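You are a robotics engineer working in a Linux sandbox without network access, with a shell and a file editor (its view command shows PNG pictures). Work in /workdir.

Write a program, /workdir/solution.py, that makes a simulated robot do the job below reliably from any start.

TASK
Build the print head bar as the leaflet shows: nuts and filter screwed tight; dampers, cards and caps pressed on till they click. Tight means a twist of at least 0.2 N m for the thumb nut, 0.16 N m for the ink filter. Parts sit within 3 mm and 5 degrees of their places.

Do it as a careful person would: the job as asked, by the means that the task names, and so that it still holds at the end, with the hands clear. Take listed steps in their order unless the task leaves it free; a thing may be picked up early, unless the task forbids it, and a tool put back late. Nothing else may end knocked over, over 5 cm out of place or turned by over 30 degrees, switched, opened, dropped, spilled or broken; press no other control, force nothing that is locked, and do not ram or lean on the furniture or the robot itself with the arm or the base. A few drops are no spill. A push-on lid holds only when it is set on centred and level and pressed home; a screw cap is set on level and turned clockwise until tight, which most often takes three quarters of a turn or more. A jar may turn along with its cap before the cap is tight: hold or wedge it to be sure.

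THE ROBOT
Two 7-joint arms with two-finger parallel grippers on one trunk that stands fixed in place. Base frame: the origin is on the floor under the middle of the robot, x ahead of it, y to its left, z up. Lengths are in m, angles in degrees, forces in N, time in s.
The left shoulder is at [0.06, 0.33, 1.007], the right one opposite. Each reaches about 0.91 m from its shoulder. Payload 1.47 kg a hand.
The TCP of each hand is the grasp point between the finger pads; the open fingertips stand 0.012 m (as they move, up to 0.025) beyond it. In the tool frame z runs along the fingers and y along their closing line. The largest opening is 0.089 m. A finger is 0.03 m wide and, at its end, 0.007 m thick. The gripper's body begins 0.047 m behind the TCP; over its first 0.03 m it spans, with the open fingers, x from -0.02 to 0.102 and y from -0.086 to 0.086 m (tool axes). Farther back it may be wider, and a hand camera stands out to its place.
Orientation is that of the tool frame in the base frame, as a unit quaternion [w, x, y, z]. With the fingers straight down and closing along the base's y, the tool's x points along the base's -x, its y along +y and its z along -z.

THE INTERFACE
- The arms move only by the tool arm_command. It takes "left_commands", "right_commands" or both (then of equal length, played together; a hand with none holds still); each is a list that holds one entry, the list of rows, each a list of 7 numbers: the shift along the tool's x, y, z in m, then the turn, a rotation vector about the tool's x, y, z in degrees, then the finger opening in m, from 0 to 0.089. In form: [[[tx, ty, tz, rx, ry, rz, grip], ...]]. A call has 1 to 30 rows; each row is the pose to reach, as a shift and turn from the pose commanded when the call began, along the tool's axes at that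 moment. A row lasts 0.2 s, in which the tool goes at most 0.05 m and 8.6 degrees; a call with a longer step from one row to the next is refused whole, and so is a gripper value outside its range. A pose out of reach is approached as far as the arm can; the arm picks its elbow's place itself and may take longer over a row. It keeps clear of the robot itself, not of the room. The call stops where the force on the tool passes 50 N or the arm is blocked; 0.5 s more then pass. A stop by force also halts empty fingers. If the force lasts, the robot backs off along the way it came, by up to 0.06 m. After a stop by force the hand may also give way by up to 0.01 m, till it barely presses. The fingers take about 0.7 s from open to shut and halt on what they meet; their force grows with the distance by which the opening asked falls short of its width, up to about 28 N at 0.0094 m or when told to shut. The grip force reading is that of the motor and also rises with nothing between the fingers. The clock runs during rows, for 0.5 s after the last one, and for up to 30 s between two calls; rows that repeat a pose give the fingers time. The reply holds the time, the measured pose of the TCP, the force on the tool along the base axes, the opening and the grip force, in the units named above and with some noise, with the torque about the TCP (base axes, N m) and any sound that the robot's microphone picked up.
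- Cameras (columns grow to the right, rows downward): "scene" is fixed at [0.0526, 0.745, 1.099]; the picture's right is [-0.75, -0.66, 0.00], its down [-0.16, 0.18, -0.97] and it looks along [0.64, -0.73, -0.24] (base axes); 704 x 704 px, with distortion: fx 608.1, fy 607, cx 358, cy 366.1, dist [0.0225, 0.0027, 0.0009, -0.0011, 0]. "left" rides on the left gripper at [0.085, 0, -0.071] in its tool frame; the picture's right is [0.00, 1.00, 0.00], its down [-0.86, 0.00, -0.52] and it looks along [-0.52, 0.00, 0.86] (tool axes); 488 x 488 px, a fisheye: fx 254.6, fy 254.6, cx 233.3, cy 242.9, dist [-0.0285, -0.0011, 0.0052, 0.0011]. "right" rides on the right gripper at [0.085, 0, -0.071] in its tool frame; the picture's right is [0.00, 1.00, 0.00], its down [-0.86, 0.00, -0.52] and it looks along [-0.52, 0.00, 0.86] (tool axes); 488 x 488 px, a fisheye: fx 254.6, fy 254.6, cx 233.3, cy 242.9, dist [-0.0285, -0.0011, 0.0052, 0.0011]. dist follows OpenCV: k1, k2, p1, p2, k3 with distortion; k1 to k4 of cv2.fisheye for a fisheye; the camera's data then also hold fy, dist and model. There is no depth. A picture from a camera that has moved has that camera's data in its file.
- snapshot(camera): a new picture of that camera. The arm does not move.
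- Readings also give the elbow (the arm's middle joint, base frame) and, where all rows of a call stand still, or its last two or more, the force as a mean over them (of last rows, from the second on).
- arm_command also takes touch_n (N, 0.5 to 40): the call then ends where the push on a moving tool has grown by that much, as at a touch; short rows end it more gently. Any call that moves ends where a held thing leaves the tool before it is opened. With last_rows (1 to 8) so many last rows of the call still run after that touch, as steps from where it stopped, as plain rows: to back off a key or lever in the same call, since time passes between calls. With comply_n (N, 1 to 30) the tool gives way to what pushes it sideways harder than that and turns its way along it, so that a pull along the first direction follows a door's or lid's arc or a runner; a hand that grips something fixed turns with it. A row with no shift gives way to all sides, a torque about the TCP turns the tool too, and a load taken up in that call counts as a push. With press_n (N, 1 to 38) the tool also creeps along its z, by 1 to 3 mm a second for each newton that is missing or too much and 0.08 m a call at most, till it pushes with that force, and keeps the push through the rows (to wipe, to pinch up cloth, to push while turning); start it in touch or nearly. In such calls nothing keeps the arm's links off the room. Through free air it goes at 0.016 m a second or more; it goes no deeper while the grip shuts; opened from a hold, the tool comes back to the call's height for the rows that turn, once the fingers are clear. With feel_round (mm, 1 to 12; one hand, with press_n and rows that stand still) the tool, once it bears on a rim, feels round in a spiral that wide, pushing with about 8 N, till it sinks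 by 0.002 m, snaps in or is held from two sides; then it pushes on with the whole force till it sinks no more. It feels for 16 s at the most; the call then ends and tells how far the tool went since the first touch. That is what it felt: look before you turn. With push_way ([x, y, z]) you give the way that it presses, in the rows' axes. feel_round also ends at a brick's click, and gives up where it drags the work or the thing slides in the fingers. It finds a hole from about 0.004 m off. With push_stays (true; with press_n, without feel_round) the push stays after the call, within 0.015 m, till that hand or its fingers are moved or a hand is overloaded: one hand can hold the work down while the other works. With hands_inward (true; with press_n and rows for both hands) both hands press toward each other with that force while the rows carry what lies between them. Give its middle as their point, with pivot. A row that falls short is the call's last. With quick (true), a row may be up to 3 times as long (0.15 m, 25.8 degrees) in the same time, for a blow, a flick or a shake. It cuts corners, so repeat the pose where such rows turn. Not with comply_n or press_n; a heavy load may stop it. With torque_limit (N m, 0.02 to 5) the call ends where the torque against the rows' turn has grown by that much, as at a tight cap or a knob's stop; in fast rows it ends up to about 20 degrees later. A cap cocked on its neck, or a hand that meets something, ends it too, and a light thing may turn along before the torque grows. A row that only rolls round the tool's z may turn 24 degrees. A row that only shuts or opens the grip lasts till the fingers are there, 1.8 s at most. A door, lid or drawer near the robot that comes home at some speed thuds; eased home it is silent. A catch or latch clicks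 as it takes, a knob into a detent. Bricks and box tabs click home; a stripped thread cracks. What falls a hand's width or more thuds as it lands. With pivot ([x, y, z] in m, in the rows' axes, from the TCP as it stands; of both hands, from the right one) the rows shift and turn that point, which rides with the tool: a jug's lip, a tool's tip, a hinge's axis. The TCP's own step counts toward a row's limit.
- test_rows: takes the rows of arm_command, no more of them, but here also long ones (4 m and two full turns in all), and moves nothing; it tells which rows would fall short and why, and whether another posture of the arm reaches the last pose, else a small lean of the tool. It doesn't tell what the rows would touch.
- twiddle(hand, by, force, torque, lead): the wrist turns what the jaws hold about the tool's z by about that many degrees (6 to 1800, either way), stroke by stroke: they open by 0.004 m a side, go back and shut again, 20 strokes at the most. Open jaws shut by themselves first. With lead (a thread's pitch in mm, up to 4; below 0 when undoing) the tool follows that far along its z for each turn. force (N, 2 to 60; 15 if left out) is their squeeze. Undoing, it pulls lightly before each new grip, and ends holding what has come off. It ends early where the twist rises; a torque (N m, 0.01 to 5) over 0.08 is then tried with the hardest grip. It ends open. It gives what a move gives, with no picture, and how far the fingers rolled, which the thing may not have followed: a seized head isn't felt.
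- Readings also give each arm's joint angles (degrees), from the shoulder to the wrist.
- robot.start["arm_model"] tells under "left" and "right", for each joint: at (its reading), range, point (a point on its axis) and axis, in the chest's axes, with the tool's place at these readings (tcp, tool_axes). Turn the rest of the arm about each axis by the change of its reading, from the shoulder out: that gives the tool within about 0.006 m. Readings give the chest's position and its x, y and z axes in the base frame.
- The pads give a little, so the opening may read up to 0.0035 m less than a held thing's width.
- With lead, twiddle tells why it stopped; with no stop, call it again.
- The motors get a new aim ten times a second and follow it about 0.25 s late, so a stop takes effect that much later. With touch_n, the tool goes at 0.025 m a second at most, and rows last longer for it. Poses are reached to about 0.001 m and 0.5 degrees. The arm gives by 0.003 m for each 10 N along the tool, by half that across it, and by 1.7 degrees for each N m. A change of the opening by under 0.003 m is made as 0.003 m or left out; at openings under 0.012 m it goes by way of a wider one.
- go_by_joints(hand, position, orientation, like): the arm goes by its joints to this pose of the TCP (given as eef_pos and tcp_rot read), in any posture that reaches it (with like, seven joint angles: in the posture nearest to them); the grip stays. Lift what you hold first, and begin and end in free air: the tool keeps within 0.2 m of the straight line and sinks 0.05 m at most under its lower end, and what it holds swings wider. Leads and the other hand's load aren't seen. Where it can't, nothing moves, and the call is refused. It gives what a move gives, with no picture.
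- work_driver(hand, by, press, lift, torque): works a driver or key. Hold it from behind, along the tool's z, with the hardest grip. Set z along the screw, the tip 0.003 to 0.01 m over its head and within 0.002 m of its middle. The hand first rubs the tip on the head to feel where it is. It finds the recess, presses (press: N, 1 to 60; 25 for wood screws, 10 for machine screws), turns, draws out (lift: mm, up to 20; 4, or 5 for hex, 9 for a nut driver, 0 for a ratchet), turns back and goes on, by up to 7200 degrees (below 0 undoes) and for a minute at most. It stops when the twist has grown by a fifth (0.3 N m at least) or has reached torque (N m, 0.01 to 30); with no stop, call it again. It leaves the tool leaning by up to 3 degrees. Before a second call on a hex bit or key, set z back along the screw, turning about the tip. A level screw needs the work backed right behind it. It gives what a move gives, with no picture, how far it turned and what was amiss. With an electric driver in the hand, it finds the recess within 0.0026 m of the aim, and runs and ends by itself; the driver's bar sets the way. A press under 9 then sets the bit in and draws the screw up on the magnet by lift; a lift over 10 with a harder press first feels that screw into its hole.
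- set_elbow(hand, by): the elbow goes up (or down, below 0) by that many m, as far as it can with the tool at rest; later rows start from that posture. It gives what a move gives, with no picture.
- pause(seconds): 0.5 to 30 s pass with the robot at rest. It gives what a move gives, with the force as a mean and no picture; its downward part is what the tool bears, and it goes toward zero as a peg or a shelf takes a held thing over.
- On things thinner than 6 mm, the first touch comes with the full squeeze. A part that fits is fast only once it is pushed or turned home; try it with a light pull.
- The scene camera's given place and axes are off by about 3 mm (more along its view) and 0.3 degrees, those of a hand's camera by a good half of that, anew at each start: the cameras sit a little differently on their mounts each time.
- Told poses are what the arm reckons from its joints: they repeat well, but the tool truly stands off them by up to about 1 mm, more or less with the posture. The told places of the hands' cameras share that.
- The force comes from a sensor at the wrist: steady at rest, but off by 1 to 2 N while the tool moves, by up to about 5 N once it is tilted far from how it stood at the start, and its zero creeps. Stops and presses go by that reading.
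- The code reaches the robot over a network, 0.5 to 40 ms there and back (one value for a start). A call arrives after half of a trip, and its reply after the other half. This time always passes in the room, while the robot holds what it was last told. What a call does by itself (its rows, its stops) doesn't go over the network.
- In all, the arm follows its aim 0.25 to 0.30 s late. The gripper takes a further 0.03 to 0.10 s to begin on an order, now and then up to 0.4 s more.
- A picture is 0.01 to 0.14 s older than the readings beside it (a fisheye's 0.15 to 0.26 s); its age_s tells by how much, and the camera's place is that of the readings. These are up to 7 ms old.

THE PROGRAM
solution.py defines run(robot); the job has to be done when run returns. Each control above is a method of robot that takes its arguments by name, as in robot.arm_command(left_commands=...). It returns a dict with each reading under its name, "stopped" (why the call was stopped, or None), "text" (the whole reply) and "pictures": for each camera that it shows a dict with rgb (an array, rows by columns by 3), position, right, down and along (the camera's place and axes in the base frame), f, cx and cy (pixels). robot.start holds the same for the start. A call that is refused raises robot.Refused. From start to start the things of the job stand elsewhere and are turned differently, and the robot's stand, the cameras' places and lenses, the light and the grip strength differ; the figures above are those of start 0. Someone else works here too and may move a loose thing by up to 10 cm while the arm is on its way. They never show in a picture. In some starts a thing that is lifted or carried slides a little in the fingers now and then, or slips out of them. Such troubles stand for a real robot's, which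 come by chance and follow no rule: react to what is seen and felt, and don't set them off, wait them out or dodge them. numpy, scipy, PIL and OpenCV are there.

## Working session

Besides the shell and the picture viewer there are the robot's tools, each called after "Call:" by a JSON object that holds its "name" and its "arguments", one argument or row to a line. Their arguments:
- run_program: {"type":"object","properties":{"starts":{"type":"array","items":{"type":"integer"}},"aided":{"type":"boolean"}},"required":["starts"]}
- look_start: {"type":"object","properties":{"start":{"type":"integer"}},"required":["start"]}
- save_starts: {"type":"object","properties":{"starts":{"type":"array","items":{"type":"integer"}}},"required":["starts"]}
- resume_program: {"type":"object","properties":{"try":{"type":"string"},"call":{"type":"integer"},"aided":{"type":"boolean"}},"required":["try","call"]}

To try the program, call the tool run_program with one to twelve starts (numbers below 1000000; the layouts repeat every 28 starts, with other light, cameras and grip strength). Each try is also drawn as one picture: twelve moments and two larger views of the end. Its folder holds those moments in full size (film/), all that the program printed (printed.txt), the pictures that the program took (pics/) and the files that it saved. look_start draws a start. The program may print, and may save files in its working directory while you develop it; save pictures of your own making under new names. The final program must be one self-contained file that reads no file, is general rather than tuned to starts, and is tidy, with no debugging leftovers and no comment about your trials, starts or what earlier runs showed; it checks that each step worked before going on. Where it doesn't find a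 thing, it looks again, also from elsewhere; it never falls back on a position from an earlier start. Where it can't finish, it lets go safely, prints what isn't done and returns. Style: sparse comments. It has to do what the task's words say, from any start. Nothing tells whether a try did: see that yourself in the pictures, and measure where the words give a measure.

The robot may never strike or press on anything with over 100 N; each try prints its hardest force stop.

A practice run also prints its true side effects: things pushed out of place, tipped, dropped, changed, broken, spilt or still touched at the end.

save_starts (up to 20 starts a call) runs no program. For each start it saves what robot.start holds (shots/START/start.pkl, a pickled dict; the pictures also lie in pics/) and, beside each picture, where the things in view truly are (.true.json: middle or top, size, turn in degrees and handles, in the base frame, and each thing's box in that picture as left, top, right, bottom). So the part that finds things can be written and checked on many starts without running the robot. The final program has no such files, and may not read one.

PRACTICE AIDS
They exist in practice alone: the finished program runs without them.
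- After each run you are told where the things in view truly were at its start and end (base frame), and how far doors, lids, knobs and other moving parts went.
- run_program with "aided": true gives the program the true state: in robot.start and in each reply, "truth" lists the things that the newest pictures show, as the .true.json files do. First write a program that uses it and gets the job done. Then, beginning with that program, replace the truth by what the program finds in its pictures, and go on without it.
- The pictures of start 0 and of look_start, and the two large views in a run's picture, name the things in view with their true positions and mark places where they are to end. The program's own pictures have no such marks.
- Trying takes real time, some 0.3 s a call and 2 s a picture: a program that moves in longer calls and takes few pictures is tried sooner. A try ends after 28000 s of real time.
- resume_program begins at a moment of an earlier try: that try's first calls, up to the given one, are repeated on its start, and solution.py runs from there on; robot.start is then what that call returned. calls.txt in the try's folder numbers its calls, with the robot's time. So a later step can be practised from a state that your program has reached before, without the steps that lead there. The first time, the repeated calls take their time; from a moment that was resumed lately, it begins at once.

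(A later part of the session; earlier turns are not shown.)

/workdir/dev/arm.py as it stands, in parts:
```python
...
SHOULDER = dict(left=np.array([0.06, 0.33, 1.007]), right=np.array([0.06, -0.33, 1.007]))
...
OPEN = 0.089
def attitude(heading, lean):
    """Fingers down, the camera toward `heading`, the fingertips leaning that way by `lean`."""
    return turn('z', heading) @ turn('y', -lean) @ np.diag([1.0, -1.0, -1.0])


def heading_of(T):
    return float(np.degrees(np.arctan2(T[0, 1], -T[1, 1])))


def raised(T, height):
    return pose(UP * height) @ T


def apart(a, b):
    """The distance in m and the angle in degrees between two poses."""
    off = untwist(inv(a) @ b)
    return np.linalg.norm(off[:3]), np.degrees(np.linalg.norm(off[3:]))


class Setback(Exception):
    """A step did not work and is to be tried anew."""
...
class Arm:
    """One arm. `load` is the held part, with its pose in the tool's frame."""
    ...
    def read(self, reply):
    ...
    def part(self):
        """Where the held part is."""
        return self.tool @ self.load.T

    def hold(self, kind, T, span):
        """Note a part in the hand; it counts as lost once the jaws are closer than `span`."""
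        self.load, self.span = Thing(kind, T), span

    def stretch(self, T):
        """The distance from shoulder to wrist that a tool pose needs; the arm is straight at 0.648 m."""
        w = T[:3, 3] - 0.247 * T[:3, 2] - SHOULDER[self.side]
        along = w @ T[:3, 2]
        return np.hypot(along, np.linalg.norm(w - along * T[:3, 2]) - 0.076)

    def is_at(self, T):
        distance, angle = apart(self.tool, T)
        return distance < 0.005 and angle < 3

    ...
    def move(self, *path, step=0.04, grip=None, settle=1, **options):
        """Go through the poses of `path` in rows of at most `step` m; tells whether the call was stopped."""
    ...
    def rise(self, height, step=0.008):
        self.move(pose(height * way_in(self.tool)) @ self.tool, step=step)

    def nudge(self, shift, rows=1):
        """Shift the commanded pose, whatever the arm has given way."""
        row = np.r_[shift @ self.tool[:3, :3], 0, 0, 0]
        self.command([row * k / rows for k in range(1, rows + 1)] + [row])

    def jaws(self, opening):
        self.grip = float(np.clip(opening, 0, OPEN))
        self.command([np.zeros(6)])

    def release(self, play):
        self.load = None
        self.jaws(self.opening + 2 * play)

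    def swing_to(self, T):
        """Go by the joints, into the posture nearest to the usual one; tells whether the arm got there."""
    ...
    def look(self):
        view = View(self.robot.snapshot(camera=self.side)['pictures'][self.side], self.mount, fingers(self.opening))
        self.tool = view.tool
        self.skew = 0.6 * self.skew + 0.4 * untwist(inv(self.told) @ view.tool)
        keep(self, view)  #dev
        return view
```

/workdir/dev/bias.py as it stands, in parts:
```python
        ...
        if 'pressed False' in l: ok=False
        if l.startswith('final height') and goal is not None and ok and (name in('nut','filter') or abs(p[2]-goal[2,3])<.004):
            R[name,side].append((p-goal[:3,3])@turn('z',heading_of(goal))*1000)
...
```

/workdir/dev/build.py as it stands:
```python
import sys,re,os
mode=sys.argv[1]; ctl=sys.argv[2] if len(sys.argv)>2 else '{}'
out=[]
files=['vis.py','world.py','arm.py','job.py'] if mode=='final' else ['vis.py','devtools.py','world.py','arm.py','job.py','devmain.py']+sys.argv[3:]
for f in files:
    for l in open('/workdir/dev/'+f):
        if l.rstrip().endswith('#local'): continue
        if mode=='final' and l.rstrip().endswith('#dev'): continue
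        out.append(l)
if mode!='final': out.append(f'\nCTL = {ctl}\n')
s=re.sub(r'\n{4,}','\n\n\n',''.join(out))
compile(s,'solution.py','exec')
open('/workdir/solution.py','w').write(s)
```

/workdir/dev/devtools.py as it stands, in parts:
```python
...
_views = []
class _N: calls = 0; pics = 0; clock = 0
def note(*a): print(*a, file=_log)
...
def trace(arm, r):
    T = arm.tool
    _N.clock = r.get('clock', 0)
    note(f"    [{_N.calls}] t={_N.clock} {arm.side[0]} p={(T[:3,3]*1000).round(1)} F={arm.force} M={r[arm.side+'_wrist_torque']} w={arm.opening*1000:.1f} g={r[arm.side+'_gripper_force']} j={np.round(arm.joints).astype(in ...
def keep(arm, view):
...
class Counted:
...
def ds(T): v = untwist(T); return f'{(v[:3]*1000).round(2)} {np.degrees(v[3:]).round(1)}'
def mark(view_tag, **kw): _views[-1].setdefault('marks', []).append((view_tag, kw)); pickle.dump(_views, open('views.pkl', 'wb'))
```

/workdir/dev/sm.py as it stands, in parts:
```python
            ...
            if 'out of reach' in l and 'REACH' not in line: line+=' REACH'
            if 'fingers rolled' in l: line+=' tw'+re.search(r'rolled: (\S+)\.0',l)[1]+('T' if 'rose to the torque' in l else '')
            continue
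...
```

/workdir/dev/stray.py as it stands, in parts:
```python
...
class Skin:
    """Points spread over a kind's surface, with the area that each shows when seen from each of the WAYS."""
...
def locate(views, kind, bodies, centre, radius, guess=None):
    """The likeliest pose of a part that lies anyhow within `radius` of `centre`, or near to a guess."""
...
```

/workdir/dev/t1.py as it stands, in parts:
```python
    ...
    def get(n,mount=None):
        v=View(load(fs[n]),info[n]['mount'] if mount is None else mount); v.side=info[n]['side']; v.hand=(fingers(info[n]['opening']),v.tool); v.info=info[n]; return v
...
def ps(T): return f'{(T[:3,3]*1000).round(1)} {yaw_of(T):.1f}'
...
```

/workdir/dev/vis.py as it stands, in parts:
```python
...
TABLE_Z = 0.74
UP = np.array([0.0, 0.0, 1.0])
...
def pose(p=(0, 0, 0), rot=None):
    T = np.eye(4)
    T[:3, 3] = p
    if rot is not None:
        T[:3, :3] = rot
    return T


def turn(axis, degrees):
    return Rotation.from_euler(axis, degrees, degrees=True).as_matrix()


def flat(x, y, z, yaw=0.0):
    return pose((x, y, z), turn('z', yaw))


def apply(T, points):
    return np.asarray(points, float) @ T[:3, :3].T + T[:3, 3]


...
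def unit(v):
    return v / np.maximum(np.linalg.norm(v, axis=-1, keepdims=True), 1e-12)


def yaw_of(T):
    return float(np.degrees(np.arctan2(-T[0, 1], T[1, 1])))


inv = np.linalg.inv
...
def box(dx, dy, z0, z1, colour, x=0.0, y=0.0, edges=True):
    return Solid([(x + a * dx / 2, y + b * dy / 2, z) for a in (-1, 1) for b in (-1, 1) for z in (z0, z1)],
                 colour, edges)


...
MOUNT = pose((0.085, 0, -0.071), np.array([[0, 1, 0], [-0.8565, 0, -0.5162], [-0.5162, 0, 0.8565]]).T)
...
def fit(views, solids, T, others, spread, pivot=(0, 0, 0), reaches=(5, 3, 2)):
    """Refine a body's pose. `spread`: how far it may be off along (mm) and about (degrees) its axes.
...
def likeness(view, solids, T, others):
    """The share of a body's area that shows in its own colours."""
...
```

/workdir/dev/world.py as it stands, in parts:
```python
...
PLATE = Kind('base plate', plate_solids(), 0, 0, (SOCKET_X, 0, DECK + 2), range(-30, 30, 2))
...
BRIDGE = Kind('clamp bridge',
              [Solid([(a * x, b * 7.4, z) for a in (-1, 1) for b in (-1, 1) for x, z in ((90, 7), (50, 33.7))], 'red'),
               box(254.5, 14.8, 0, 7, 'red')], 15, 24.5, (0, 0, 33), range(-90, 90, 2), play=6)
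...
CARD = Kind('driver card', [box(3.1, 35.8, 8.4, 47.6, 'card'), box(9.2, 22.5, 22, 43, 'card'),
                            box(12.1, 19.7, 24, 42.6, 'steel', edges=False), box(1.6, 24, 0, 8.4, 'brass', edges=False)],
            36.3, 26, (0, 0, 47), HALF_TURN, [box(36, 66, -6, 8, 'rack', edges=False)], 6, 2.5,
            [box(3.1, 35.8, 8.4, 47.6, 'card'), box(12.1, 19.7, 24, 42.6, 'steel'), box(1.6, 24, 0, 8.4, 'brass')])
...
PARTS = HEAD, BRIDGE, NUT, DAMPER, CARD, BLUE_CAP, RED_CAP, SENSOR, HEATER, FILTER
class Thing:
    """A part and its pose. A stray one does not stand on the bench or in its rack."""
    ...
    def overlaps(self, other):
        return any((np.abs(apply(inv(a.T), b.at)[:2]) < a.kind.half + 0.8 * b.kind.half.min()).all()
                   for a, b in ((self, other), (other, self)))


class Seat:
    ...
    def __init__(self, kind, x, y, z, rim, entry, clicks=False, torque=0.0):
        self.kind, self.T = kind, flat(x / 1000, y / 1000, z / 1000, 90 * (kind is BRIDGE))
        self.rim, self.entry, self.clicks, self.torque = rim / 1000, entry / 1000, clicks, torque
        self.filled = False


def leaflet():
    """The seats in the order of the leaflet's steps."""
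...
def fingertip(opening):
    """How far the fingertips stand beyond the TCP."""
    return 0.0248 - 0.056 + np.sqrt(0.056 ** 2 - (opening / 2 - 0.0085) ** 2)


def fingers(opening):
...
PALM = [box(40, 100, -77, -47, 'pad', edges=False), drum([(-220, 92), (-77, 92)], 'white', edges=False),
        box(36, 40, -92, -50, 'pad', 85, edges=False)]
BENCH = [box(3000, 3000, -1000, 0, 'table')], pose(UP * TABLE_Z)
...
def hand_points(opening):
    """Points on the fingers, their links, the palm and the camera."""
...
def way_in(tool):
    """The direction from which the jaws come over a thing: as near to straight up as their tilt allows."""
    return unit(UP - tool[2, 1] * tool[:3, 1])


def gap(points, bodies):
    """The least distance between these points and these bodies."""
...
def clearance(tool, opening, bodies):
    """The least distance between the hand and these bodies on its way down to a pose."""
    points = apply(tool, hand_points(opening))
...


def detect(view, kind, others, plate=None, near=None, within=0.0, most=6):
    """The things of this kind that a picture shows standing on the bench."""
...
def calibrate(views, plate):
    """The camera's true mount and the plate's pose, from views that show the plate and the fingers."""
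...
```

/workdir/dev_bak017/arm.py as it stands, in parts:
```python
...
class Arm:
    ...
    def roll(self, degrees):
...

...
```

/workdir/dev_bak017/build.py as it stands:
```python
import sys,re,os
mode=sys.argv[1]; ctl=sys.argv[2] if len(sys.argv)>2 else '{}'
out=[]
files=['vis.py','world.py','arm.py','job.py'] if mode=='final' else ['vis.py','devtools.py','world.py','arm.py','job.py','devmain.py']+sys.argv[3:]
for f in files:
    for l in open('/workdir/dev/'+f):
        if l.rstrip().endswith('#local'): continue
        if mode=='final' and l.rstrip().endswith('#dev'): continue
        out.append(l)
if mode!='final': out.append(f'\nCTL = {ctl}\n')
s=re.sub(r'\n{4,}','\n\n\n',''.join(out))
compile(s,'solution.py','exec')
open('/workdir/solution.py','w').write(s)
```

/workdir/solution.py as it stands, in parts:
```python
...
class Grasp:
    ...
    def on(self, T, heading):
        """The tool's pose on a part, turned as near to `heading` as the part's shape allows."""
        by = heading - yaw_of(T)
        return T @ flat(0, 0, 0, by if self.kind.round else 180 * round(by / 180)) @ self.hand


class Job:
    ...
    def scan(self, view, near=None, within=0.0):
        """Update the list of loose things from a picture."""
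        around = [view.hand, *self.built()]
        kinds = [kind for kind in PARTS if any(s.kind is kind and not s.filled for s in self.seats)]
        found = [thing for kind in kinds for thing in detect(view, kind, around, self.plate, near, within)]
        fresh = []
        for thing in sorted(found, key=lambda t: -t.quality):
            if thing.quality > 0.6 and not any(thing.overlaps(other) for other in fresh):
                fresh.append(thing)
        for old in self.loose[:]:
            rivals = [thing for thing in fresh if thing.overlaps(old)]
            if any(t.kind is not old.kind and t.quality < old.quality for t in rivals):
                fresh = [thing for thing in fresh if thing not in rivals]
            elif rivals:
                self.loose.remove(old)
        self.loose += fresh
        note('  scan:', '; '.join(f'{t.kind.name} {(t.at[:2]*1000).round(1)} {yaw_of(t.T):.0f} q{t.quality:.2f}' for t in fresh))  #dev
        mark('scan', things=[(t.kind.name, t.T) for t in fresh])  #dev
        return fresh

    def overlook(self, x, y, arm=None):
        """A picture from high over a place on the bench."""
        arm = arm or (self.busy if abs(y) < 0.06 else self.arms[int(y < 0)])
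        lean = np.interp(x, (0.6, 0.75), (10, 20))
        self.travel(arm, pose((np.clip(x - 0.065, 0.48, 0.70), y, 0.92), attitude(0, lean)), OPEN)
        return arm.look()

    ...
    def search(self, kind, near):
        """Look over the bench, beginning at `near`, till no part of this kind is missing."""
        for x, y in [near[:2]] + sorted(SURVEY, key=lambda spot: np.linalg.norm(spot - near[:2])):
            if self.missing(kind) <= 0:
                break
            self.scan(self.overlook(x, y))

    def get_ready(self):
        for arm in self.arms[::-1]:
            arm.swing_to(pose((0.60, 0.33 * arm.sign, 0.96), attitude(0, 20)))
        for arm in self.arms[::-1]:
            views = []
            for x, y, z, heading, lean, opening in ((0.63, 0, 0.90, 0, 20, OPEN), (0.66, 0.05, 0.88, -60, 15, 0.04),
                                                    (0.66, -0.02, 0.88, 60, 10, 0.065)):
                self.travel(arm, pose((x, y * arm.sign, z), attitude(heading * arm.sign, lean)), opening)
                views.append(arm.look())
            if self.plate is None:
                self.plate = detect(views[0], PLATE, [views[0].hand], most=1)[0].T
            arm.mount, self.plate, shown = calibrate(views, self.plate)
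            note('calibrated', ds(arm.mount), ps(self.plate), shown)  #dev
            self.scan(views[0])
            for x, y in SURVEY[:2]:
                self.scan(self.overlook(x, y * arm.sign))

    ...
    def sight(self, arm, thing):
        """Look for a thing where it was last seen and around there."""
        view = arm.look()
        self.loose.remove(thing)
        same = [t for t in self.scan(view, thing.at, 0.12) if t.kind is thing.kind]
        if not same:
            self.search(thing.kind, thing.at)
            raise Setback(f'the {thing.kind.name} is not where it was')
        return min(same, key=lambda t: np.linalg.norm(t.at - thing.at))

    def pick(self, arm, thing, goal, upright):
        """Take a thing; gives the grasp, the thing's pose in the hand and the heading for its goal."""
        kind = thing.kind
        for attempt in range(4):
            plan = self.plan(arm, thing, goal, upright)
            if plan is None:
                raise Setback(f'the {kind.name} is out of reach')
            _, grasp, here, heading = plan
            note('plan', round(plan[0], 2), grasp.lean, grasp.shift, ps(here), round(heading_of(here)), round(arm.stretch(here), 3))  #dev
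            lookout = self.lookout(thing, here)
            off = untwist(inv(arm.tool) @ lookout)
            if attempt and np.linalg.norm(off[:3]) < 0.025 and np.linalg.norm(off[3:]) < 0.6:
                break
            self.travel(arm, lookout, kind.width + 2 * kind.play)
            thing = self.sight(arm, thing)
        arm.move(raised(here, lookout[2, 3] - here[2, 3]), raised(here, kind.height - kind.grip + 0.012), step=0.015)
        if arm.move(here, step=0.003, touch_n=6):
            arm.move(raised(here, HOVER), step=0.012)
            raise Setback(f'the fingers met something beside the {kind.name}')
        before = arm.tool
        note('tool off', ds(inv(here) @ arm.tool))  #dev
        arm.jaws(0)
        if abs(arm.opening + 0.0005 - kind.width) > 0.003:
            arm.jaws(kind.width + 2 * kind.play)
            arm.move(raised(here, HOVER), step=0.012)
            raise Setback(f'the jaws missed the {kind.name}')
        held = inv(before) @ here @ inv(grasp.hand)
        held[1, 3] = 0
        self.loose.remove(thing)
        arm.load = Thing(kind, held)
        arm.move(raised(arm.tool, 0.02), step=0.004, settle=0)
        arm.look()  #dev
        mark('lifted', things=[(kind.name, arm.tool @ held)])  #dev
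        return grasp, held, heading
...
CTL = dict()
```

```bash
cd /workdir/dev; grep -h "^plate" ../runs/017*/log.txt | awk '{print $NF}' | sort -n | head -8 | tr '\n' ' '; cat > job.py <<'E'
from arm import *  #local


# ---------------------------------------------------------------- grasps

REACH = 0.632
HOVER = 0.04


class Grasp:
    """How a part is held from its top: the hand leans by `lean`, the part's axis lies `shift` toward the camera."""

    def __init__(self, kind, lean=0, shift=0.0):
        self.kind, self.lean, self.shift = kind, lean, shift
        self.hand = pose((-shift, 0, kind.grip), attitude(0, lean)) @ pose((0, 0, -fingertip(kind.width)))

    def on(self, T, heading):
        """The tool's pose on a part, turned as near to `heading` as the part's shape allows."""
        by = heading - yaw_of(T)
        return T @ flat(0, 0, 0, by if self.kind.round else 180 * round(by / 180)) @ self.hand


def usual_heading(arm, kind):
    return -90 * arm.sign if kind is BRIDGE else 0


def grasps(arm, kind, goal, built, upright=False):
    """The grasps with which an arm can bring a part to its goal, each with a cost."""
    leans, shifts = range(0, 45, 5), (0, 0.003, -0.003, 0.006, -0.006, 0.009, -0.009)
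    if upright:
        leans, shifts = (0,), (0,)
    elif kind is CARD:  # the back of a finger has to pass the next card
        leans, shifts = (30, 35, 40), (0.0055,)
    for lean in leans:
        for shift in shifts:
            grasp = Grasp(kind, lean, shift)
            there = grasp.on(goal, usual_heading(arm, kind))
            if max(arm.stretch(there), arm.stretch(raised(there, HOVER))) < REACH:
                tight = max(0.0, 0.002 - clearance(there, kind.width + 0.001, built))
                yield 0.02 * lean + 100 * abs(shift) + 2000 * tight, grasp


def home(arm, T):
    """The tool's pose when the held part has this pose, or one that is as good."""
    kind, hand = arm.load.kind, inv(arm.load.T)
    by = (usual_heading(arm, kind) - heading_of(T @ hand) + 180) % 360 - 180
    return T @ flat(0, 0, 0, by if kind.round else 180 * round(by / 180)) @ hand


def pinches(thing):
    """Ways to hold a part that lies anyhow: (cost, tool pose, width, whether the pads lie square on it)."""
    kind, skin = thing.kind, Skin(thing.kind)
    frames = [turn('z', a) for a in range(0, 360, 20 if kind.round else 90)]
    if kind is BRIDGE:
        frames = [turn('x', a) for a in range(0, 360, 90)]
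    turns = [(thing.T[:3, :3] @ F @ attitude(0, a), True) for F in frames for a in range(0, 360, 15)]
    turns += [(attitude(heading, lean), False) for heading in range(-90, 91, 15) for lean in (0, 20, 35)]
    middle = apply(thing.T, skin.middle)
    for R, square in turns:
        if R[2, 2] > -0.62 or R[2, 0] < -0.35 or abs(heading_of(R)) > 150:
            continue
        q = (apply(thing.T, skin.dense) - middle) @ R
        q = q[(np.abs(q[:, [0, 2]]) < 0.07).all(1)]
        sides = np.full((2, 141, 141), -1.0)
        for side, sign in zip(sides, (1, -1)):
            np.maximum.at(side, tuple(np.rint(q[:, [0, 2]].T * 1000).astype(int) + 70), sign * q[:, 1])
        # what each pad meets, for every mm cell in which the middle of the fingertips may be
        sides = maximum_filter1d(np.maximum.accumulate(sides, 2), 30, 1)
        width = sides.sum(0)
        shrunk = np.roll(np.minimum(np.roll(width, 3, 0), np.roll(width, -3, 0)), 2, 1)
        firm = (width > 0.008) & (width < 0.07) & (np.roll(width, -2, 1) - shrunk < 0.0012)
        margin = distance_transform_edt(firm)
        base = 4 * (1 + R[2, 2]) + 4 * abs(R[2, 1]) + 0.005 * abs(heading_of(R))
        for i, k in np.argwhere(firm[25:116:3, :110:2]) * (3, 2) + (25, 0):
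            w = round(width[i, k], 3)
            at = np.array([(i - 70) / 1000, (sides[0, i, k] - sides[1, i, k]) / 2, (k - 70) / 1000 - fingertip(w)])
            cost = base + 0.15 * max(0, 6 - margin[i, k]) + 0.01 * abs(i - 70) + (0 if square else 6 + 60 * w)
            yield cost, pose(middle + R @ at, R), w, square


def second_grasp(thing, first, width, grasp):
    """The other hand's pose, in the part's frame, to take over a part held at `first`; None if there is no room."""
    kind, first = thing.kind, inv(thing.T) @ first
    tip = 1000 * fingertip(kind.width)
    room = [box(30, 1000 * kind.width + 44, tip - 42, tip, 'pad'),
            box(28, 1000 * kind.width + 104, tip - 80, tip - 36, 'pad'), *PALM]
    along = np.degrees(np.arctan2(-first[0, 1], first[1, 1])) * kind.round
    poses = [flat(0, 0, 0, along + a) @ grasp.hand for a in (0, 180)]
    points = apply(first, hand_points(width))
    for T in sorted(poses, key=lambda T: -T[:3, 0] @ first[:3, 2]):
        if gap(points, [(room, T)]) > 0.003:
            return T
    return None


# ---------------------------------------------------------------- the job

HIGH = 0.95
SURVEY = (0.6, 0.27), (0.735, 0.31)
SEARCH = [(x, y) for x in (0.56, 0.73) for y in (-0.45, -0.27, -0.09, 0.09, 0.27, 0.45)]
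RING = sorted([(0.0013 * (a + b % 2 / 2), 0.0012 * b, 0) for a in range(-4, 5) for b in range(-2, 3)],
              key=lambda spot: np.hypot(spot[0], 1.5 * spot[1]))


def hops(seat):
    """Offsets from the aim at which to try a part: along and across the hand in m, and a turn in degrees."""
    if seat.kind is BRIDGE:
        return RING[:7] + [(0, 0, 0.5), (0, 0, -0.5)] + RING[7:13] + [(0.005, 0, 0), (-0.005, 0, 0)]
    return RING[:9 if seat.torque or seat.clicks else 19]


def tilt_of(T):
    return np.degrees(np.arccos(np.clip(T[2, 2], -1, 1)))


class Job:
    def __init__(self, robot):
        self.robot = robot
        self.arms = Arm(robot, 'left'), Arm(robot, 'right')
        self.seats, self.loose, self.racks, self.plate = leaflet(), [], [], None
        self.busy, self.lost, self.snags = None, None, []

    # ------------------------------------------------------------ what is where

    def built(self):
        return [(PLATE.solids, self.plate)] + [(s.kind.solids, self.plate @ s.T) for s in self.seats if s.filled]

    def bodies(self, but=None):
        own_rack = [(but.kind.rack, but.T)] if but and not but.stray else []
        return self.built() + self.racks + own_rack + [thing.body for thing in self.loose if thing is not but]

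    def other(self, arm):
        return self.arms[arm is self.arms[0]]

    def nearer(self, y):
        return self.busy if abs(y) < 0.04 else self.arms[int(y < 0)]

    def missing(self, kind):
        return sum(s.kind is kind and not s.filled for s in self.seats) - sum(t.kind is kind for t in self.loose)

    def scan(self, view, near=None, within=0.0, expected=None):
        """Update the list of standing things from a picture."""
        kinds = [kind for kind in PARTS if any(s.kind is kind and not s.filled for s in self.seats)]
        found = [thing for kind in kinds for thing in detect(view, kind, self.built(), self.plate, near, within)]
        fresh = []
        for thing in sorted(found, key=lambda t: -t.quality):
            awaited = thing.kind is expected and np.linalg.norm(thing.at - near) < 0.008
            if thing.quality > (0.35 if awaited else 0.6) and not any(thing.overlaps(other) for other in fresh):
                fresh.append(thing)
        for old in self.loose[:]:
            rivals = [thing for thing in fresh if thing.overlaps(old)]
            if any(old.stray or t.kind is not old.kind and t.quality < old.quality for t in rivals):
                fresh = [thing for thing in fresh if thing not in rivals]
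            elif rivals:
                self.loose.remove(old)
        self.loose += fresh
        note('  scan:', '; '.join(f'{t.kind.name} {(t.at[:2]*1000).round(1)} {yaw_of(t.T):.0f} q{t.quality:.2f}' for t in fresh))  #dev
        mark('scan', things=[(t.kind.name, t.T) for t in fresh])  #dev
        return fresh

    def overlook(self, arm, x, y):
        """A picture from high over a place on the bench."""
        self.travel(arm, pose((min(x - 0.065, 0.70), y, 0.92), attitude(0, np.interp(x, (0.6, 0.75), (10, 20)))))
        return arm.look()

    def study(self, kind, place, radius):
        """Look at a place from three sides for a part that may lie anyhow; gives the likeliest and the pictures."""
        (x, y), arm, views = place[:2], self.nearer(place[1]), []
        for back, heading, lean in ((0, 70, 0), (0.12, 0, 25), (0, -70, 0)):
            self.travel(arm, pose((np.clip(x - back, 0.46, 0.68), y, 0.885), attitude(heading, lean)), OPEN)
            views.append(arm.look())
        thing = locate(views, kind, self.bodies(), np.array([x, y, TABLE_Z + 0.03]), radius)
        note(f'! study {kind.name} at {x:.3f},{y:.3f} pics {_N.pics-3}:', (thing.at * 1000).round(), thing.T[:3, 2].round(2), f'q{thing.quality:.2f}', np.round(thing.parts, 2))  #dev
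        mark('study', 3, things=[(kind.name, thing.T)], bodies=self.bodies(), place=(x, y, radius))  #dev
        return thing, views

    def search(self, kind, near):
        """Look over the bench, beginning at `near`, till no part of this kind is missing."""
        for place in [near[:2]] + sorted(SEARCH, key=lambda spot: np.linalg.norm(spot - near[:2])):
            thing, views = self.study(kind, place, 0.13)
            middle = apply(thing.T, Skin(kind).middle)
            if thing.quality > 0.25 and middle[0] < 0.86 and np.linalg.norm(middle[:2] - place) > 0.04:
                thing, views = self.study(kind, middle, 0.04)
            standing = tilt_of(thing.T) < 8 and abs(thing.at[2] - TABLE_Z - kind.lift) < 0.003
            if thing.quality < 0.45:
                self.scan(views[1])
            elif standing:
                self.loose.append(Thing(kind, flat(*thing.at[:2], TABLE_Z + kind.lift, yaw_of(thing.T))))
            else:
                self.loose.append(thing)
            if self.missing(kind) <= 0:
                return

    def find_plate(self, arm):
        for y in (0, 0.08, -0.08):
            view = self.overlook(arm, 0.70, y)
            for found in detect(view, PLATE, [], most=1):
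                plate, shown = fit([view], PLATE.solids, found.T, [], (5, 5, 0.3, 0, 0, 1), reaches=(8, 5, 3, 2))
                note('find plate', ps(plate), shown)  #dev
                if shown > 0.3:
                    self.plate = plate
                    return
        raise Setback('the base plate is not in sight')

    def get_ready(self):
        """Find the plate, measure how each hand's camera sits, and look over the bench."""
        for arm in self.arms[::-1]:
            arm.swing_to(pose((0.60, 0.33 * arm.sign, 0.96), attitude(0, 20)))
        self.find_plate(self.arms[1])
        for arm in self.arms[::-1]:
            views = []
            for x, y, z, heading, lean, opening in ((0.63, 0, 0.90, 0, 20, OPEN), (0.66, 0.05, 0.88, -60, 15, 0.04),
                                                    (0.66, -0.02, 0.88, 60, 10, 0.065)):
                self.travel(arm, pose((x, y * arm.sign, z), attitude(heading * arm.sign, lean)), opening)
                views.append(arm.look())
            arm.mount, self.plate, shown = calibrate(views, self.plate)
            note('calibrated', ds(arm.mount), ps(self.plate), shown)  #dev
            self.scan(views[0])
            for x, y in SURVEY:
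                self.scan(self.overlook(arm, x, y * arm.sign))

    # ------------------------------------------------------------ moving about

    @staticmethod
    def rest(arm):
        return pose((0.58, 0.40 * arm.sign, 0.96), attitude(0, 15))

    @staticmethod
    def unwind(arm):
        """Go up and back to free air, and there into the usual posture."""
        x, y, z = arm.tool[:3, 3]
        free = pose((min(x, 0.6), y, max(z, HIGH)), arm.tool[:3, :3])
        arm.move(raised(arm.tool, free[2, 3] - z), free, step=0.025)
        arm.swing_to(pose(free[:3, 3], attitude(usual_heading(arm, arm.load and arm.load.kind), 10)))

    def travel(self, arm, goal, grip=None):
        """Go to a pose over whatever stands between, with the other arm out of the way."""
        if self.busy not in (None, arm):
            self.travel(self.busy, self.rest(self.busy))
        self.busy = arm
        load = apply(arm.load.T, arm.load.kind.corners) if arm.load else np.zeros((1, 3))
        points, reach = np.vstack([hand_points(0.03), load]), max(0.05, np.abs(load).max() + 0.02)
        for _ in range(2):
            line, top = np.linspace(arm.tool[:2, 3], goal[:2, 3], 40), TABLE_Z + 0.056
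            for solids, T in self.bodies() if self.plate is not None else []:
                corners = apply(T, np.vstack([s.corners for s in solids]))
                top = max(top, corners[np.linalg.norm(corners[:, None, :2] - line, axis=2).min(1) < reach, 2]
                          .max(initial=0))
            path = [raised(T, max(0.0, top + 0.013 - apply(T, points)[:, 2].min())) for T in (arm.tool, goal)]
            if abs(heading_of(arm.tool) - heading_of(goal)) > 150:
                path.insert(1, pose((path[0][:3, 3] + path[1][:3, 3]) / 2 + 0.01 * UP, attitude(0, 15)))
            if path[0][2, 3] > arm.tool[2, 3] + 0.002:
                arm.move(path[0], step=0.02, settle=0)
            arm.move(*path[1:], step=0.025 if arm.load else 0.04, grip=grip)
            if arm.is_at(path[-1]):
                break
            note('! short', apart(arm.tool, path[-1]))  #dev
            self.unwind(arm)
        else:
            raise Setback(f'the {arm.side} arm does not get there')
        if path[-1][2, 3] > goal[2, 3] + 0.002 and arm.move(goal, step=0.005, touch_n=10):
            arm.rise(0.02)
            self.snags.append(goal)
            raise Setback(f'the {arm.side} hand met something on its way down')

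    # ------------------------------------------------------------ picking up

    def hazard(self, here, opening, others):
        """The cost of a pick pose for the little room that it leaves, and for having failed there before."""
        if clearance(here, opening, [BENCH]) < 0:
            return np.inf
        snags = sum(np.linalg.norm((here - T)[:2, 3]) < 0.012 and apart(here, T)[1] < 25 for T in self.snags)
        room = clearance(here, opening, others)
        return 1000 * max(0.0, 0.004 - room) + 10 * (room < 0) + 3 * snags

    def plan(self, arm, thing, goal, upright=False):
        """The best grasp from the top that reaches both the thing and its goal: (cost, grasp, pick pose)."""
        kind, best = thing.kind, (np.inf, None, None)
        others, usual = self.bodies(but=thing), usual_heading(arm, kind)
        for base, grasp in grasps(arm, kind, goal, self.built(), upright):
            for heading in range(-75, 76, 15) if kind.round else (usual,):
                here, cost = grasp.on(thing.T, heading), base + 0.01 * abs(heading - usual)
                if cost < best[0] and arm.stretch(here) < REACH and here[2, 2] < -0.62:
                    cost += self.hazard(here, kind.width + 2 * kind.play, others)
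                    best = min(best, (cost, grasp, here), key=lambda plan: plan[0])
        return best

    @staticmethod
    def lookout(arm, thing, here):
        """A pose near a grasp from which the camera sees the whole thing aslant, out of the glare."""
        rot = attitude(0, 0) if thing.kind is BRIDGE else here[:3, :3]
        T = pose((*here[:2, 3], TABLE_Z + 0.105), rot)
        ahead = unit(rot[:, 0] * (1, 1, 0))
        offset = ahead @ ((T @ MOUNT)[:3, 3] - thing.at)
        beyond = pose(ahead * max(0.0, 0.07 - offset)) @ T
        return beyond if offset > 0.05 and arm.stretch(beyond) < REACH else pose(-ahead * (0.075 + offset)) @ T

    def sight(self, arm, thing):
        """Look for a thing where it was last seen and around there."""
        view = arm.look()
        self.loose.remove(thing)
        same = [t for t in self.scan(view, thing.at, 0.12, thing.kind) if t.kind is thing.kind]
        if not same:
            self.lost = thing.at
            raise Setback(f'the {thing.kind.name} is not where it was')
        return min(same, key=lambda t: np.linalg.norm(t.at - thing.at))

    def take(self, arm, thing, here, width, play):
        """Close the jaws on a thing at this pose and lift it."""
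        kind, way = thing.kind, way_in(here)
        top = (apply(thing.T, kind.corners) @ way).max() - (apply(here, hand_points(width)) @ way).min()
        self.travel(arm, pose(way * (min(top, 0.04) + 0.008)) @ here, min(OPEN, width + 2 * play))
        met = arm.move(here, step=0.003, touch_n=6)
        before = arm.tool
        note('tool off', ds(inv(here) @ arm.tool))  #dev
        if not met:
            arm.jaws(0)
        if met or abs(arm.opening + 0.0005 - width) > (0.006 if thing.stray else 0.003):
            arm.jaws(width + 2 * play)
            arm.rise(HOVER)
            self.snags += [here] * met
            if thing.stray:
                self.loose.remove(thing)
                self.lost = apply(thing.T, Skin(kind).middle)
            raise Setback(f'the fingers met something beside the {kind.name}' if met else f'the jaws missed the {kind.name}')
        held = inv(before) @ thing.T
        held[1, 3] = (inv(here) @ thing.T)[1, 3]
        self.loose.remove(thing)
        if not thing.stray:
            self.racks.append((kind.rack, thing.T))
        arm.hold(kind, held, min(width - 0.005, 0.7 * width))
        if arm.move(raised(arm.tool, 0.02), step=0.004, settle=0, **dict(touch_n=12) if thing.stray else {}):
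            arm.release(play)
            arm.rise(HOVER)
            self.lost = thing.at
            raise Setback(f'the {kind.name} is stuck')

    def pick(self, arm, thing, goal, upright=False):
        """Take a standing thing, after a close look."""
        kind = thing.kind
        for attempt in range(4):
            cost, grasp, here = self.plan(arm, thing, goal, upright)
            if grasp is None:
                raise Setback(f'the {kind.name} is out of reach')
            note('plan', round(cost, 2), grasp.lean, grasp.shift, ps(here), round(heading_of(here)), round(arm.stretch(here), 3))  #dev
            lookout = self.lookout(arm, thing, here)
            distance, angle = apart(arm.tool, lookout)
            if attempt and distance < 0.025 and angle < 35:
                break
            self.travel(arm, lookout, kind.width + 2 * kind.play)
            thing = self.sight(arm, thing)
        thing.T = here @ inv(grasp.hand)
        self.take(arm, thing, here, kind.width, kind.play)

    # ------------------------------------------------------------ setting down

    def free_spot(self, kind, rot=np.eye(3)):
        """A pose for a part on a clear place in front of the plate, which both arms reach."""
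        if kind is BRIDGE:
            rot = turn('z', 90 - np.degrees(np.arctan2(rot[1, 0], rot[0, 0])) // -180 * 0 - np.degrees(np.arctan2(rot[1, 0], rot[0, 0]))) @ rot
        points = Skin(kind).points @ rot.T
        foot = -points.mean(0) * (1, 1, 0) + UP * (TABLE_Z - (kind.corners @ rot[2]).min())
        spots = [foot + (x, y, 0) for x in (0.55, 0.525) for y in (0, 0.03, -0.03, 0.06, -0.06, 0.09, -0.09)]
        return pose(max(spots, key=lambda at: min(0.04, gap(points + at, self.bodies()))), rot)

    def set_down(self, arm, goal):
        """Lower the held part on the bench and let it go."""
        kind = arm.load.kind
        self.travel(arm, raised(goal, 0.012))
        arm.move(raised(goal, -0.008), step=0.0012, touch_n=3)
        T = arm.part
        arm.release(0.005)
        arm.rise(0.035)
        if tilt_of(T) < 5 and not kind.rack:
            self.loose.append(Thing(kind, flat(*T[:2, 3], TABLE_Z, yaw_of(T))))
        else:
            self.lost = apply(T, Skin(kind).middle)

    def put_aside(self, arm):
        """Lay the held part on a clear place, turned as it happens to be."""
        level = attitude(0, np.clip(np.degrees(np.arcsin(arm.tool[2, 0])), 0, 40))
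        if tilt_of(pose(rot=level) @ arm.load.T) < 20:
            self.set_down(arm, home(arm, self.free_spot(arm.load.kind)))
        else:
            level = turn('z', usual_heading(arm, arm.load.kind)) @ level
            self.set_down(arm, self.free_spot(arm.load.kind, level @ arm.load.T[:3, :3]) @ inv(arm.load.T))

    # ------------------------------------------------------------ parts that have fallen

    def hand_over(self, giver, taker, second):
        """Pass the held part to the other hand, which takes it at the pose `second` in the part's frame."""
        kind, relative = giver.load.kind, giver.load.T @ second
        across = giver.sign * unit(relative[:3, 2] - UP)
        up = np.array([0.2, 0, -1]) - relative[:3, 2]
        ahead = unit(np.cross(across, up))
        pair = np.array([ahead, across, np.cross(ahead, across)])
        aside = pose((0, 0.09 * giver.sign, 0))
        self.unwind(giver)
        for forward, swing in ((25, 0), (45, 0), (5, 0), (25, 25), (25, -25)):
            first = pose(rot=turn('z', swing) @ turn('y', -forward) @ pair)
            first[:3, 3] = (0.55, 0, 0.90 + 0.5 * kind.half.max()) - (first @ relative)[:3, 3]
            before = first @ relative @ pose((0, 0, -0.05))
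            if taker.swing_to(inv(aside) @ before) and giver.swing_to(aside @ first):
                giver.move(first, step=0.02)
                taker.move(before, step=0.02, grip=kind.width + 0.016)
                if giver.is_at(first) and taker.is_at(before):
                    break
                taker.move(inv(aside) @ before)
                giver.move(aside @ first, step=0.02)
        else:
            raise Setback('the hands cannot meet')
        giver.look(); taker.look()  #dev
        if not taker.move(giver.part @ second, step=0.003, touch_n=6):
            taker.look()  #dev
            taker.jaws(0)
        if abs(taker.opening + 0.0005 - kind.width) > 0.003:
            taker.jaws(kind.width + 0.016)
            taker.move(before, inv(aside) @ before, step=0.015)
            raise Setback(f'the {taker.side} hand missed the {kind.name}')
        giver.release(0.005)
        taker.hold(kind, inv(second), 0.7 * kind.width)
        back = giver.tool @ pose((0, 0, -0.05))
        giver.move(back, aside @ back, step=0.01)

    def rescue(self, thing, seat):
        """Take up a part that has fallen: into its seat if it cannot stand, else upright on a clear place."""
        kind, arm = thing.kind, self.nearer(thing.at[1])
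        goal = self.plate @ seat.T if kind.rack else self.free_spot(kind)
        cost, grasp, here = self.plan(arm, thing, goal)
        if cost < 10 and tilt_of(thing.T) < 45:
            note('! direct', round(cost, 2), grasp.lean, grasp.shift)  #dev
            thing.T = here @ inv(grasp.hand)
            self.take(arm, thing, here, kind.width, kind.play)
        else:
            taker, best, others = self.other(arm), (np.inf,), self.bodies(but=thing)
            grasp = min(grasps(taker, kind, goal, self.built()), key=lambda option: option[0])[1]
            for cost, here, width, square in sorted(pinches(thing), key=lambda option: option[0]):
                if cost < best[0] and arm.stretch(here) < REACH:
                    cost += self.hazard(here, width + 0.008, others)
                    if cost < best[0]:
                        second = second_grasp(thing, here, width, grasp) if square else None
                        cost += 5 * (second is None)
                        best = min(best, (cost, here, width, second), key=lambda plan: plan[0])
            if best[0] == np.inf:
                raise Setback(f'the {kind.name} lies out of reach')
            cost, here, width, second = best
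            note('! pinch', round(cost, 2), width, 'second', second is not None, ps(here), round(heading_of(here)))  #dev
            self.take(arm, thing, here, width, 0.004)
            if second is None:
                return self.put_aside(arm)
            try:
                self.hand_over(arm, taker, second)
            finally:
                self.part_hands()
            arm = taker
        if kind.rack:
            self.inspect(arm)
            self.insert(arm, seat)
        else:
            self.set_down(arm, home(arm, goal))

    def part_hands(self):
        """After work with both hands: the empty one to its rest, the other into the usual posture."""
        idle, self.busy = sorted(self.arms, key=lambda arm: bool(arm.load))
        idle.swing_to(self.rest(idle))
        self.unwind(self.busy)

    def inspect(self, arm):
        """Measure with both cameras how the part sits in the fingers."""
        kind, other = arm.load.kind, self.other(arm)
        self.travel(arm, pose((0.55, 0, 0.88 + 0.1 * (kind is BRIDGE)), attitude(45 * arm.sign, 0)))
        middle = apply(arm.part, Skin(kind).middle)
        near = pose(middle + (0, -0.11 * arm.sign, -0.005), attitude(90 * arm.sign, 55))
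        far = pose((0, -0.08 * arm.sign, 0.03)) @ near
        other.move(far, near, step=0.03, grip=0.02)
        views = [arm.look(), other.look()]
        other.move(far, self.rest(other))
        thing = locate(views, kind, [views[0].hand, *self.bodies()], middle, 0.02, arm.part)
        note('! inspect', ds(inv(arm.part) @ thing.T), round(thing.quality, 2), np.round(thing.parts, 2))  #dev
        mark('study', 2, things=[(kind.name, thing.T)], bodies=[views[0].hand, *self.bodies()], guess=arm.part)  #dev
        if thing.quality > 0.35:
            seen, held = inv(arm.tool) @ thing.T, arm.load.T
            z = unit(seen[:3, 2] * (1, 0, 1))
            rot = np.array([np.cross(held[:3, 1], z), held[:3, 1], z]).T
            arm.load.T = pose(apply(seen, Skin(kind).middle) * (1, 0, 1) - rot @ Skin(kind).middle, rot)

    # ------------------------------------------------------------ putting in

    def aim(self, arm, seat):
        """Go over the seat and look at the plate; gives the tool's pose when the part is home."""
        kind = seat.kind
        for _ in range(2):
            self.travel(arm, raised(home(arm, self.plate @ seat.T), max(0.024, seat.rim + 0.008)))
            plate, shown = fit([arm.look()], PLATE.solids, self.plate, [(kind.solids, arm.part), *self.built()[1:]],
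                               (2, 2, 0.3, 0, 0, 0.5), seat.T[:3, 3], (8, 5, 3, 2))
            note('plate', ds(inv(self.plate @ seat.T) @ plate @ seat.T), shown)  #dev
            mark('aim', things=[(kind.name, arm.part), (PLATE.name, plate)])  #dev
            if shown > 0.4:
                self.plate = plate
                break
            self.find_plate(arm)
        return home(arm, self.plate @ seat.T)

    @staticmethod
    def press(arm, zero):
        """Press straight down, step by step, till the part clicks or the force is too much."""
        start, asked = arm.tool[:3, 3], np.zeros(3)
        outward = unit((start - SHOULDER[arm.side]) * (1, 1, 0))
        for _ in range(12):
            force = arm.force - zero
            if arm.clicked or force[2] > 22:
                break
            shift = 0.00006 * force * (1, 1, 0) - 0.003 * UP - 0.0004 * outward
            arm.nudge(shift, 2)
            asked += shift
        note('pressed', arm.clicked, (arm.force - zero).round(1), ((arm.tool[:3, 3] - start) * 1000).round(1))  #dev
        arm.nudge(arm.tool[:3, 3] - start - asked, 4)
        return arm.clicked

    def beside(self, seat):
        """The way in which a finger has to keep off the neighbouring card, if there is one."""
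        return -self.plate[:3, 1] * (seat.kind is CARD and any(s.filled for s in self.seats if s.kind is CARD))

    def feel_in(self, arm, seat):
        """Lower the part at spots round the aim till it goes in, and press it home if it is one that clicks."""
        goal = self.aim(arm, seat)
        ahead, height = flat(*(goal @ arm.load.T)[:3, 3], heading_of(goal)), 0.0
        zero, arm.clicked = arm.force, False
        save_state(self, arm, seat, goal)  #dev
        clear = pose(0.001 * self.beside(seat)) @ raised(goal, seat.rim + 0.004)
        arm.move(raised(clear, arm.tool[2, 3] - clear[2, 3]), settle=0)
        arm.move(clear, step=0.004, settle=0, touch_n=6)
        for a, b, c in hops(seat):
            there = ahead @ flat(a, b, 0, c) @ inv(ahead) @ goal
            over = raised(there, max(seat.rim, height) + 0.004)
            arm.move(raised(arm.tool, max(0.0, over[2, 3] - arm.tool[2, 3])), over, step=0.004, settle=0)
            arm.move(raised(there, -0.004), step=0.0012, touch_n=6)
            height = arm.tool[2, 3] - goal[2, 3]
            note('hop', round(a * 1000, 1), round(b * 1000, 1), 'height', round(height * 1000, 1), 'at', (apply(inv(ahead), arm.part[:3, 3])[:2] * 1000).round(1))  #dev
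            if height < seat.entry and (not seat.clicks or self.press(arm, zero)):
                return True
            if height > seat.rim + 0.008:
                break
        arm.rise(0.025)
        return False

    def screw(self, arm, seat):
        """Twist the part till it is tight; the jaws end open."""
        start, sunk, arm.load = arm.tool[:3, 3], 0.0, None
        arm.nudge(-0.001 * UP)
        for _ in range(5):
            reply = arm.read(self.robot.twiddle(hand=arm.side, by=1800, force=20, torque=seat.torque, lead=1.0))
            arm.grip = arm.opening
            if 'rose to the torque' in reply['text']:
                return True
            sunk = min(sunk + 0.003, seat.entry - 0.003)
            arm.move(pose(start - sunk * UP, arm.tool[:3, :3]), step=0.003)
        return False

    def looks_seated(self, view, seat):
        T = self.plate @ seat.T
        found, shown = fit([view], seat.kind.solids, T, self.built(), (1, 1, 2, 0, 0, 0))
        alike = likeness(view, seat.kind.solids, found, self.built())
        note('seated', ds(inv(T) @ found), round(shown, 2), round(alike, 2))  #dev
        return shown > 0.3 and alike > 0.3 and apart(T, found)[0] < 0.003

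    def insert(self, arm, seat):
        kind = seat.kind
        if not self.feel_in(arm, seat):
            self.inspect(arm)
            goal = home(arm, self.plate @ seat.T)
            if (arm.stretch(goal) > REACH + 0.008 or clearance(goal, kind.width, self.built()) < -0.001
                    or not self.feel_in(arm, seat)):
                raise Setback(f'the {kind.name} does not go in')
        note('final height', round((arm.part[2, 3] - (self.plate @ seat.T)[2, 3]) * 1000, 1))  #dev
        if seat.torque:
            seat.fast = self.screw(arm, seat)
        elif self.beside(seat).any():
            arm.load, arm.grip = None, arm.opening + 0.003
            arm.nudge(0.0011 * self.beside(seat))
        else:
            arm.release(min(kind.play, 0.003))
        arm.rise(0.035)
        seat.filled = (self.looks_seated(arm.look(), seat) and seat.fast) or seat.clicks
        mark('left', things=[(kind.name, self.plate @ seat.T)])  #dev
        if seat.torque:
            self.unwind(arm)
        if not seat.filled:
            self.lost = (self.plate @ seat.T)[:3, 3]
            raise Setback(f'the {kind.name} does not seem to sit in its place')

    def sits(self, thing, seat):
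        off = inv(self.plate @ seat.T) @ thing.T
        return seat.fast and np.linalg.norm(off[:3, 3]) < 0.003 and tilt_of(off) < 6

    def fill(self, seat):
        """One go at a seat: it ends filled, or a part is nearer to being ready for it."""
        kind, goal, upright = seat.kind, self.plate @ seat.T, bool(seat.torque)
        for arm in self.arms:
            if arm.load:
                self.put_aside(arm)
        if self.lost is not None or not any(t.kind is kind for t in self.loose):
            near, self.lost = goal[:3, 3] if self.lost is None else self.lost, None
            self.search(kind, near)
        things = [t for t in self.loose if t.kind is kind]
        if not things:
            raise Setback(f'no {kind.name} is in sight')
        thing = min(things, key=lambda t: np.linalg.norm(t.at - goal[:3, 3]) - t.stray)
        if self.sits(thing, seat):
            self.loose.remove(thing)
            seat.filled = True
        elif thing.stray:
            self.rescue(thing, seat)
        else:
            nearer = self.nearer(thing.at[1])
            costs = {arm: self.plan(arm, thing, goal, upright)[0] + (arm is not nearer) for arm in self.arms}
            arm = min(costs, key=costs.get)
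            if costs[arm] < 10:
                self.pick(arm, thing, goal, upright)
                self.insert(arm, seat)
            else:
                spot = self.free_spot(kind)
                self.pick(nearer, thing, spot)
                self.set_down(nearer, home(nearer, spot))

    def work(self):
        for seat in self.seats:
            for _ in range(12):
                if seat.filled:
                    break
                try:
                    begin(self, seat)  #dev
                    self.fill(seat)
                except Slip as slip:
                    note('SETBACK', slip)  #dev
                    self.lost = slip.place
                except Setback as trouble:
                    note('SETBACK', trouble)  #dev
            if not seat.filled:
                return


def run(robot):
    job = Job(robot)
    job.get_ready()
    job.work()
E
python3 - <<'E'
s=open('job.py').read()
old=s[s.index("        if kind is BRIDGE:\n            rot = turn('z', 90 -"):s.index("        points = Skin(kind).points @ rot.T")]
s=s.replace(old,"")
s=s.replace("    def free_spot(self, kind, rot=np.eye(3)):","    def free_spot(self, kind, rot=None):").replace("        points = Skin(kind).points @ rot.T","        rot = turn('z', 90 * (kind is BRIDGE)) if rot is None else rot\n        points = Skin(kind).points @ rot.T")
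open('job.py','w').write(s)
s=open('world.py').read()
s=s.replace("        self.filled = False\n","        self.filled, self.fast = False, not (clicks or torque)\n")
open('world.py','w').write(s)
s=open('build.py').read()
s=s.replace("'world.py','arm.py'","'world.py','stray.py','arm.py'")
open('build.py','w').write(s)
s=open('devtools.py').read()
s=s.replace("def mark(view_tag, **kw): _views[-1].setdefault('marks', []).append((view_tag, kw)); pickle.dump(_views, open('views.pkl', 'wb'))",
"""def mark(view_tag, n=1, **kw):
    if 'bodies' in kw: kw['bodies'] = [([(s.corners, s.colour) for s in solids], T) for solids, T in kw['bodies']]
    for k, v in enumerate(_views[-n:]): v.setdefault('marks', []).append((view_tag, dict(kw, n=n) if k == 0 else dict(things=kw['things'])))
    pickle.dump(_views, open('views.pkl', 'wb'))""").replace("j={np.round(arm.joints).astype(int)}","j={np.round(r[arm.side+'_joint angles']).astype(int)}")
open('devtools.py','w').write(s)
E
cat > devmain.py <<'E'
KINDS = {k.name: k for k in PARTS}
class _Stop(Exception): pass
def _state(job):
    return dict(plate=job.plate, loose=[(t.kind.name, t.T, t.quality, t.stray) for t in job.loose], filled=[s.filled for s in job.seats],
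                racks=[([k.name for k in PARTS if k.rack == r][0], T) for r, T in job.racks], lost=job.lost,
                loads=[a.load and (a.load.kind.name, a.load.T, a.span) for a in job.arms],
                arms=[(a.mount, a.skew, a.grip) for a in job.arms], busy=job.busy.side if job.busy else None)
_states = {}
def save_state(job, arm=None, seat=None, goal=None):
    _states[_N.calls] = dict(_state(job), side=arm and arm.side, seat=seat and _SEATS.index(seat), goal=goal)
    pickle.dump(_states, open('states.pkl', 'wb')); note(f'  STATE {_N.calls}')
def begin(job, seat):
    k = _SEATS.index(seat)
    note(f'==== seat {k} {seat.kind.name} t={_N.clock}'); save_state(job)
    if k >= CTL.get('until', 99) or _N.clock > CTL.get('limit', 3500): raise _Stop
def work_on(job, only):
    for k in only:
        seat = job.seats[k]
        for _ in range(CTL.get('tries', 8)):
            if seat.filled: break
            try: begin(job, seat); job.fill(seat)
            except Slip as slip: note('SETBACK', slip); job.lost = slip.place
            except Setback as trouble: note('SETBACK', trouble)
def run(robot):
    global _SEATS
    robot = Counted(robot)
    job = Job(robot); _SEATS = list(job.seats); st = None
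    try:
        if 'resume' in CTL:
            import glob
            folder, call = CTL['resume']
            st = pickle.load(open(glob.glob(f'/workdir/runs/{folder}*')[0] + '/states.pkl', 'rb'))[call]
            _N.calls = call
            job.plate = st['plate']; job.loose = [Thing(KINDS[n], *r) for n, *r in st['loose']]
            job.racks = [(KINDS[n].rack, T) for n, T in st.get('racks', [])]; job.lost = st.get('lost')
            for s, f in zip(job.seats, st['filled']): s.filled = f
            for a, (m, sk, g), load in zip(job.arms, st['arms'], st.get('loads', [None] * 2)):
                a.mount, a.skew, a.grip = m, sk, g
                if load: a.hold(KINDS[load[0]], *load[1:])
                if a.side == st['busy']: job.busy = a
                a.read(robot.pause(seconds=0.5))
        else:
            job.get_ready()
        if 'hook' in CTL: globals()[CTL['hook']](job, st)
        if 'only' in CTL: work_on(job, CTL['only'])
        else: job.work()
    except _Stop: pass
    except Exception:
        import traceback; note(traceback.format_exc()); print(traceback.format_exc()[-600:])
    note('END', _N.clock); print('unfilled', [k for k, s in enumerate(job.seats) if not s.filled])
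E
sed -i 's/v=View(load(fs\[n\]),info\[n\]\[.mount.\] if mount is None else mount)/&/' t1.py
cat > pl.py <<'E'
# offline check of the planners on a saved state
import sys,time,pickle,builtins
builtins.note=lambda *a:None; builtins.trace=lambda *a:None
from job import *
class R:
    start=pickle.load(open('/workdir/shots/0/start.pkl','rb'))
job=Job(R); K={k.name:k for k in PARTS}
st=pickle.load(open('/workdir/runs/017_start7/states.pkl','rb'))[23]
job.plate=st['plate']; job.loose=[Thing(K[n],*r) for n,*r in st['loose']]; job.busy=job.arms[0]
np.set_printoptions(precision=1,suppress=True)
if __name__=='__main__':
  for s in job.seats:
    g=job.plate@s.T; th=min([t for t in job.loose if t.kind is s.kind],key=lambda t:np.linalg.norm(t.at-g[:3,3])); t=time.time()
    P=[job.plan(a,th,g,bool(s.torque)) for a in job.arms]
    print(s.kind.name,[(round(c,1),gr and gr.lean,gr and gr.shift, gr and round(heading_of(h))) for c,gr,h in P],f'{time.time()-t:.1f}s'); s.filled=True; job.loose.remove(th); job.racks.append((th.kind.rack,th.T))
E
python3 pl.py
```

```text
0.6570306511795534 0.6677535382018167 0.6833347879750201 0.689779650906539 0.6961978952340364 0.706670285193883 0.7106078074423029 0.7279554693693735 print head [(np.float64(1.7), 10, 0, 8), (inf, None, None, None)] 0.3s
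print head [(np.float64(1.6), 5, 0, 8), (inf, None, None, None)] 0.3s
print head [(np.float64(1.4), 10, 0, 8), (inf, None, None, None)] 0.3s
print head [(np.float64(0.0), 0, 0, 8), (inf, None, None, None)] 0.3s
clamp bridge [(np.float64(0.2), 10, 0, -103), (np.float64(0.2), 10, 0, 77)] 0.3s
thumb nut [(np.float64(0.0), 0, 0, 0), (inf, None, None, None)] 0.0s
thumb nut [(inf, None, None, None), (inf, None, None, None)] 0.0s
ink damper [(np.float64(1.5), 15, -0.009, 0), (inf, None, None, None)] 0.3s
ink damper [(np.float64(1.0), 5, -0.009, 0), (np.float64(2.2), 20, -0.009, 0)] 0.4s
ink damper [(np.float64(1.1), 20, 0.006, 0), (1.1, 25, 0.006, 0)] 0.5s
ink damper [(0.9, 0, 0.009, 0), (inf, None, None, None)] 0.4s
driver card [(inf, None, None, None), (np.float64(4.3), 30, 0.0055, 0)] 0.0s
driver card [(inf, None, None, None), (np.float64(4.8), 30, 0.0055, 0)] 0.0s
driver card [(inf, None, None, None), (np.float64(4.9), 30, 0.0055, 0)] 0.0sTraceback (most recent call last):
  File "/workdir/dev/pl.py", line 13, in <module>
    g=job.plate@s.T; th=min([t for t in job.loose if t.kind is s.kind],key=lambda t:np.linalg.norm(t.at-g[:3,3])); t=time.time()
                        ~~~^^^^^^^^^^^^^^^^^^^^^^^^^^^^^^^^^^^^^^^^^^^^^^^^^^^^^^^^^^^^^^^^^^^^^^^^^^^^^^^^^^^^^^
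ValueError: min() iterable argument is empty
```

```bash
cd /workdir/dev; sed -i 's/            if costs\[arm\] < 10:/            if costs[arm] < 10 or kind.rack:/' job.py; python3 build.py dev "dict(only=[11,12,13,14],tries=3)"
```

```text
(no output)
```

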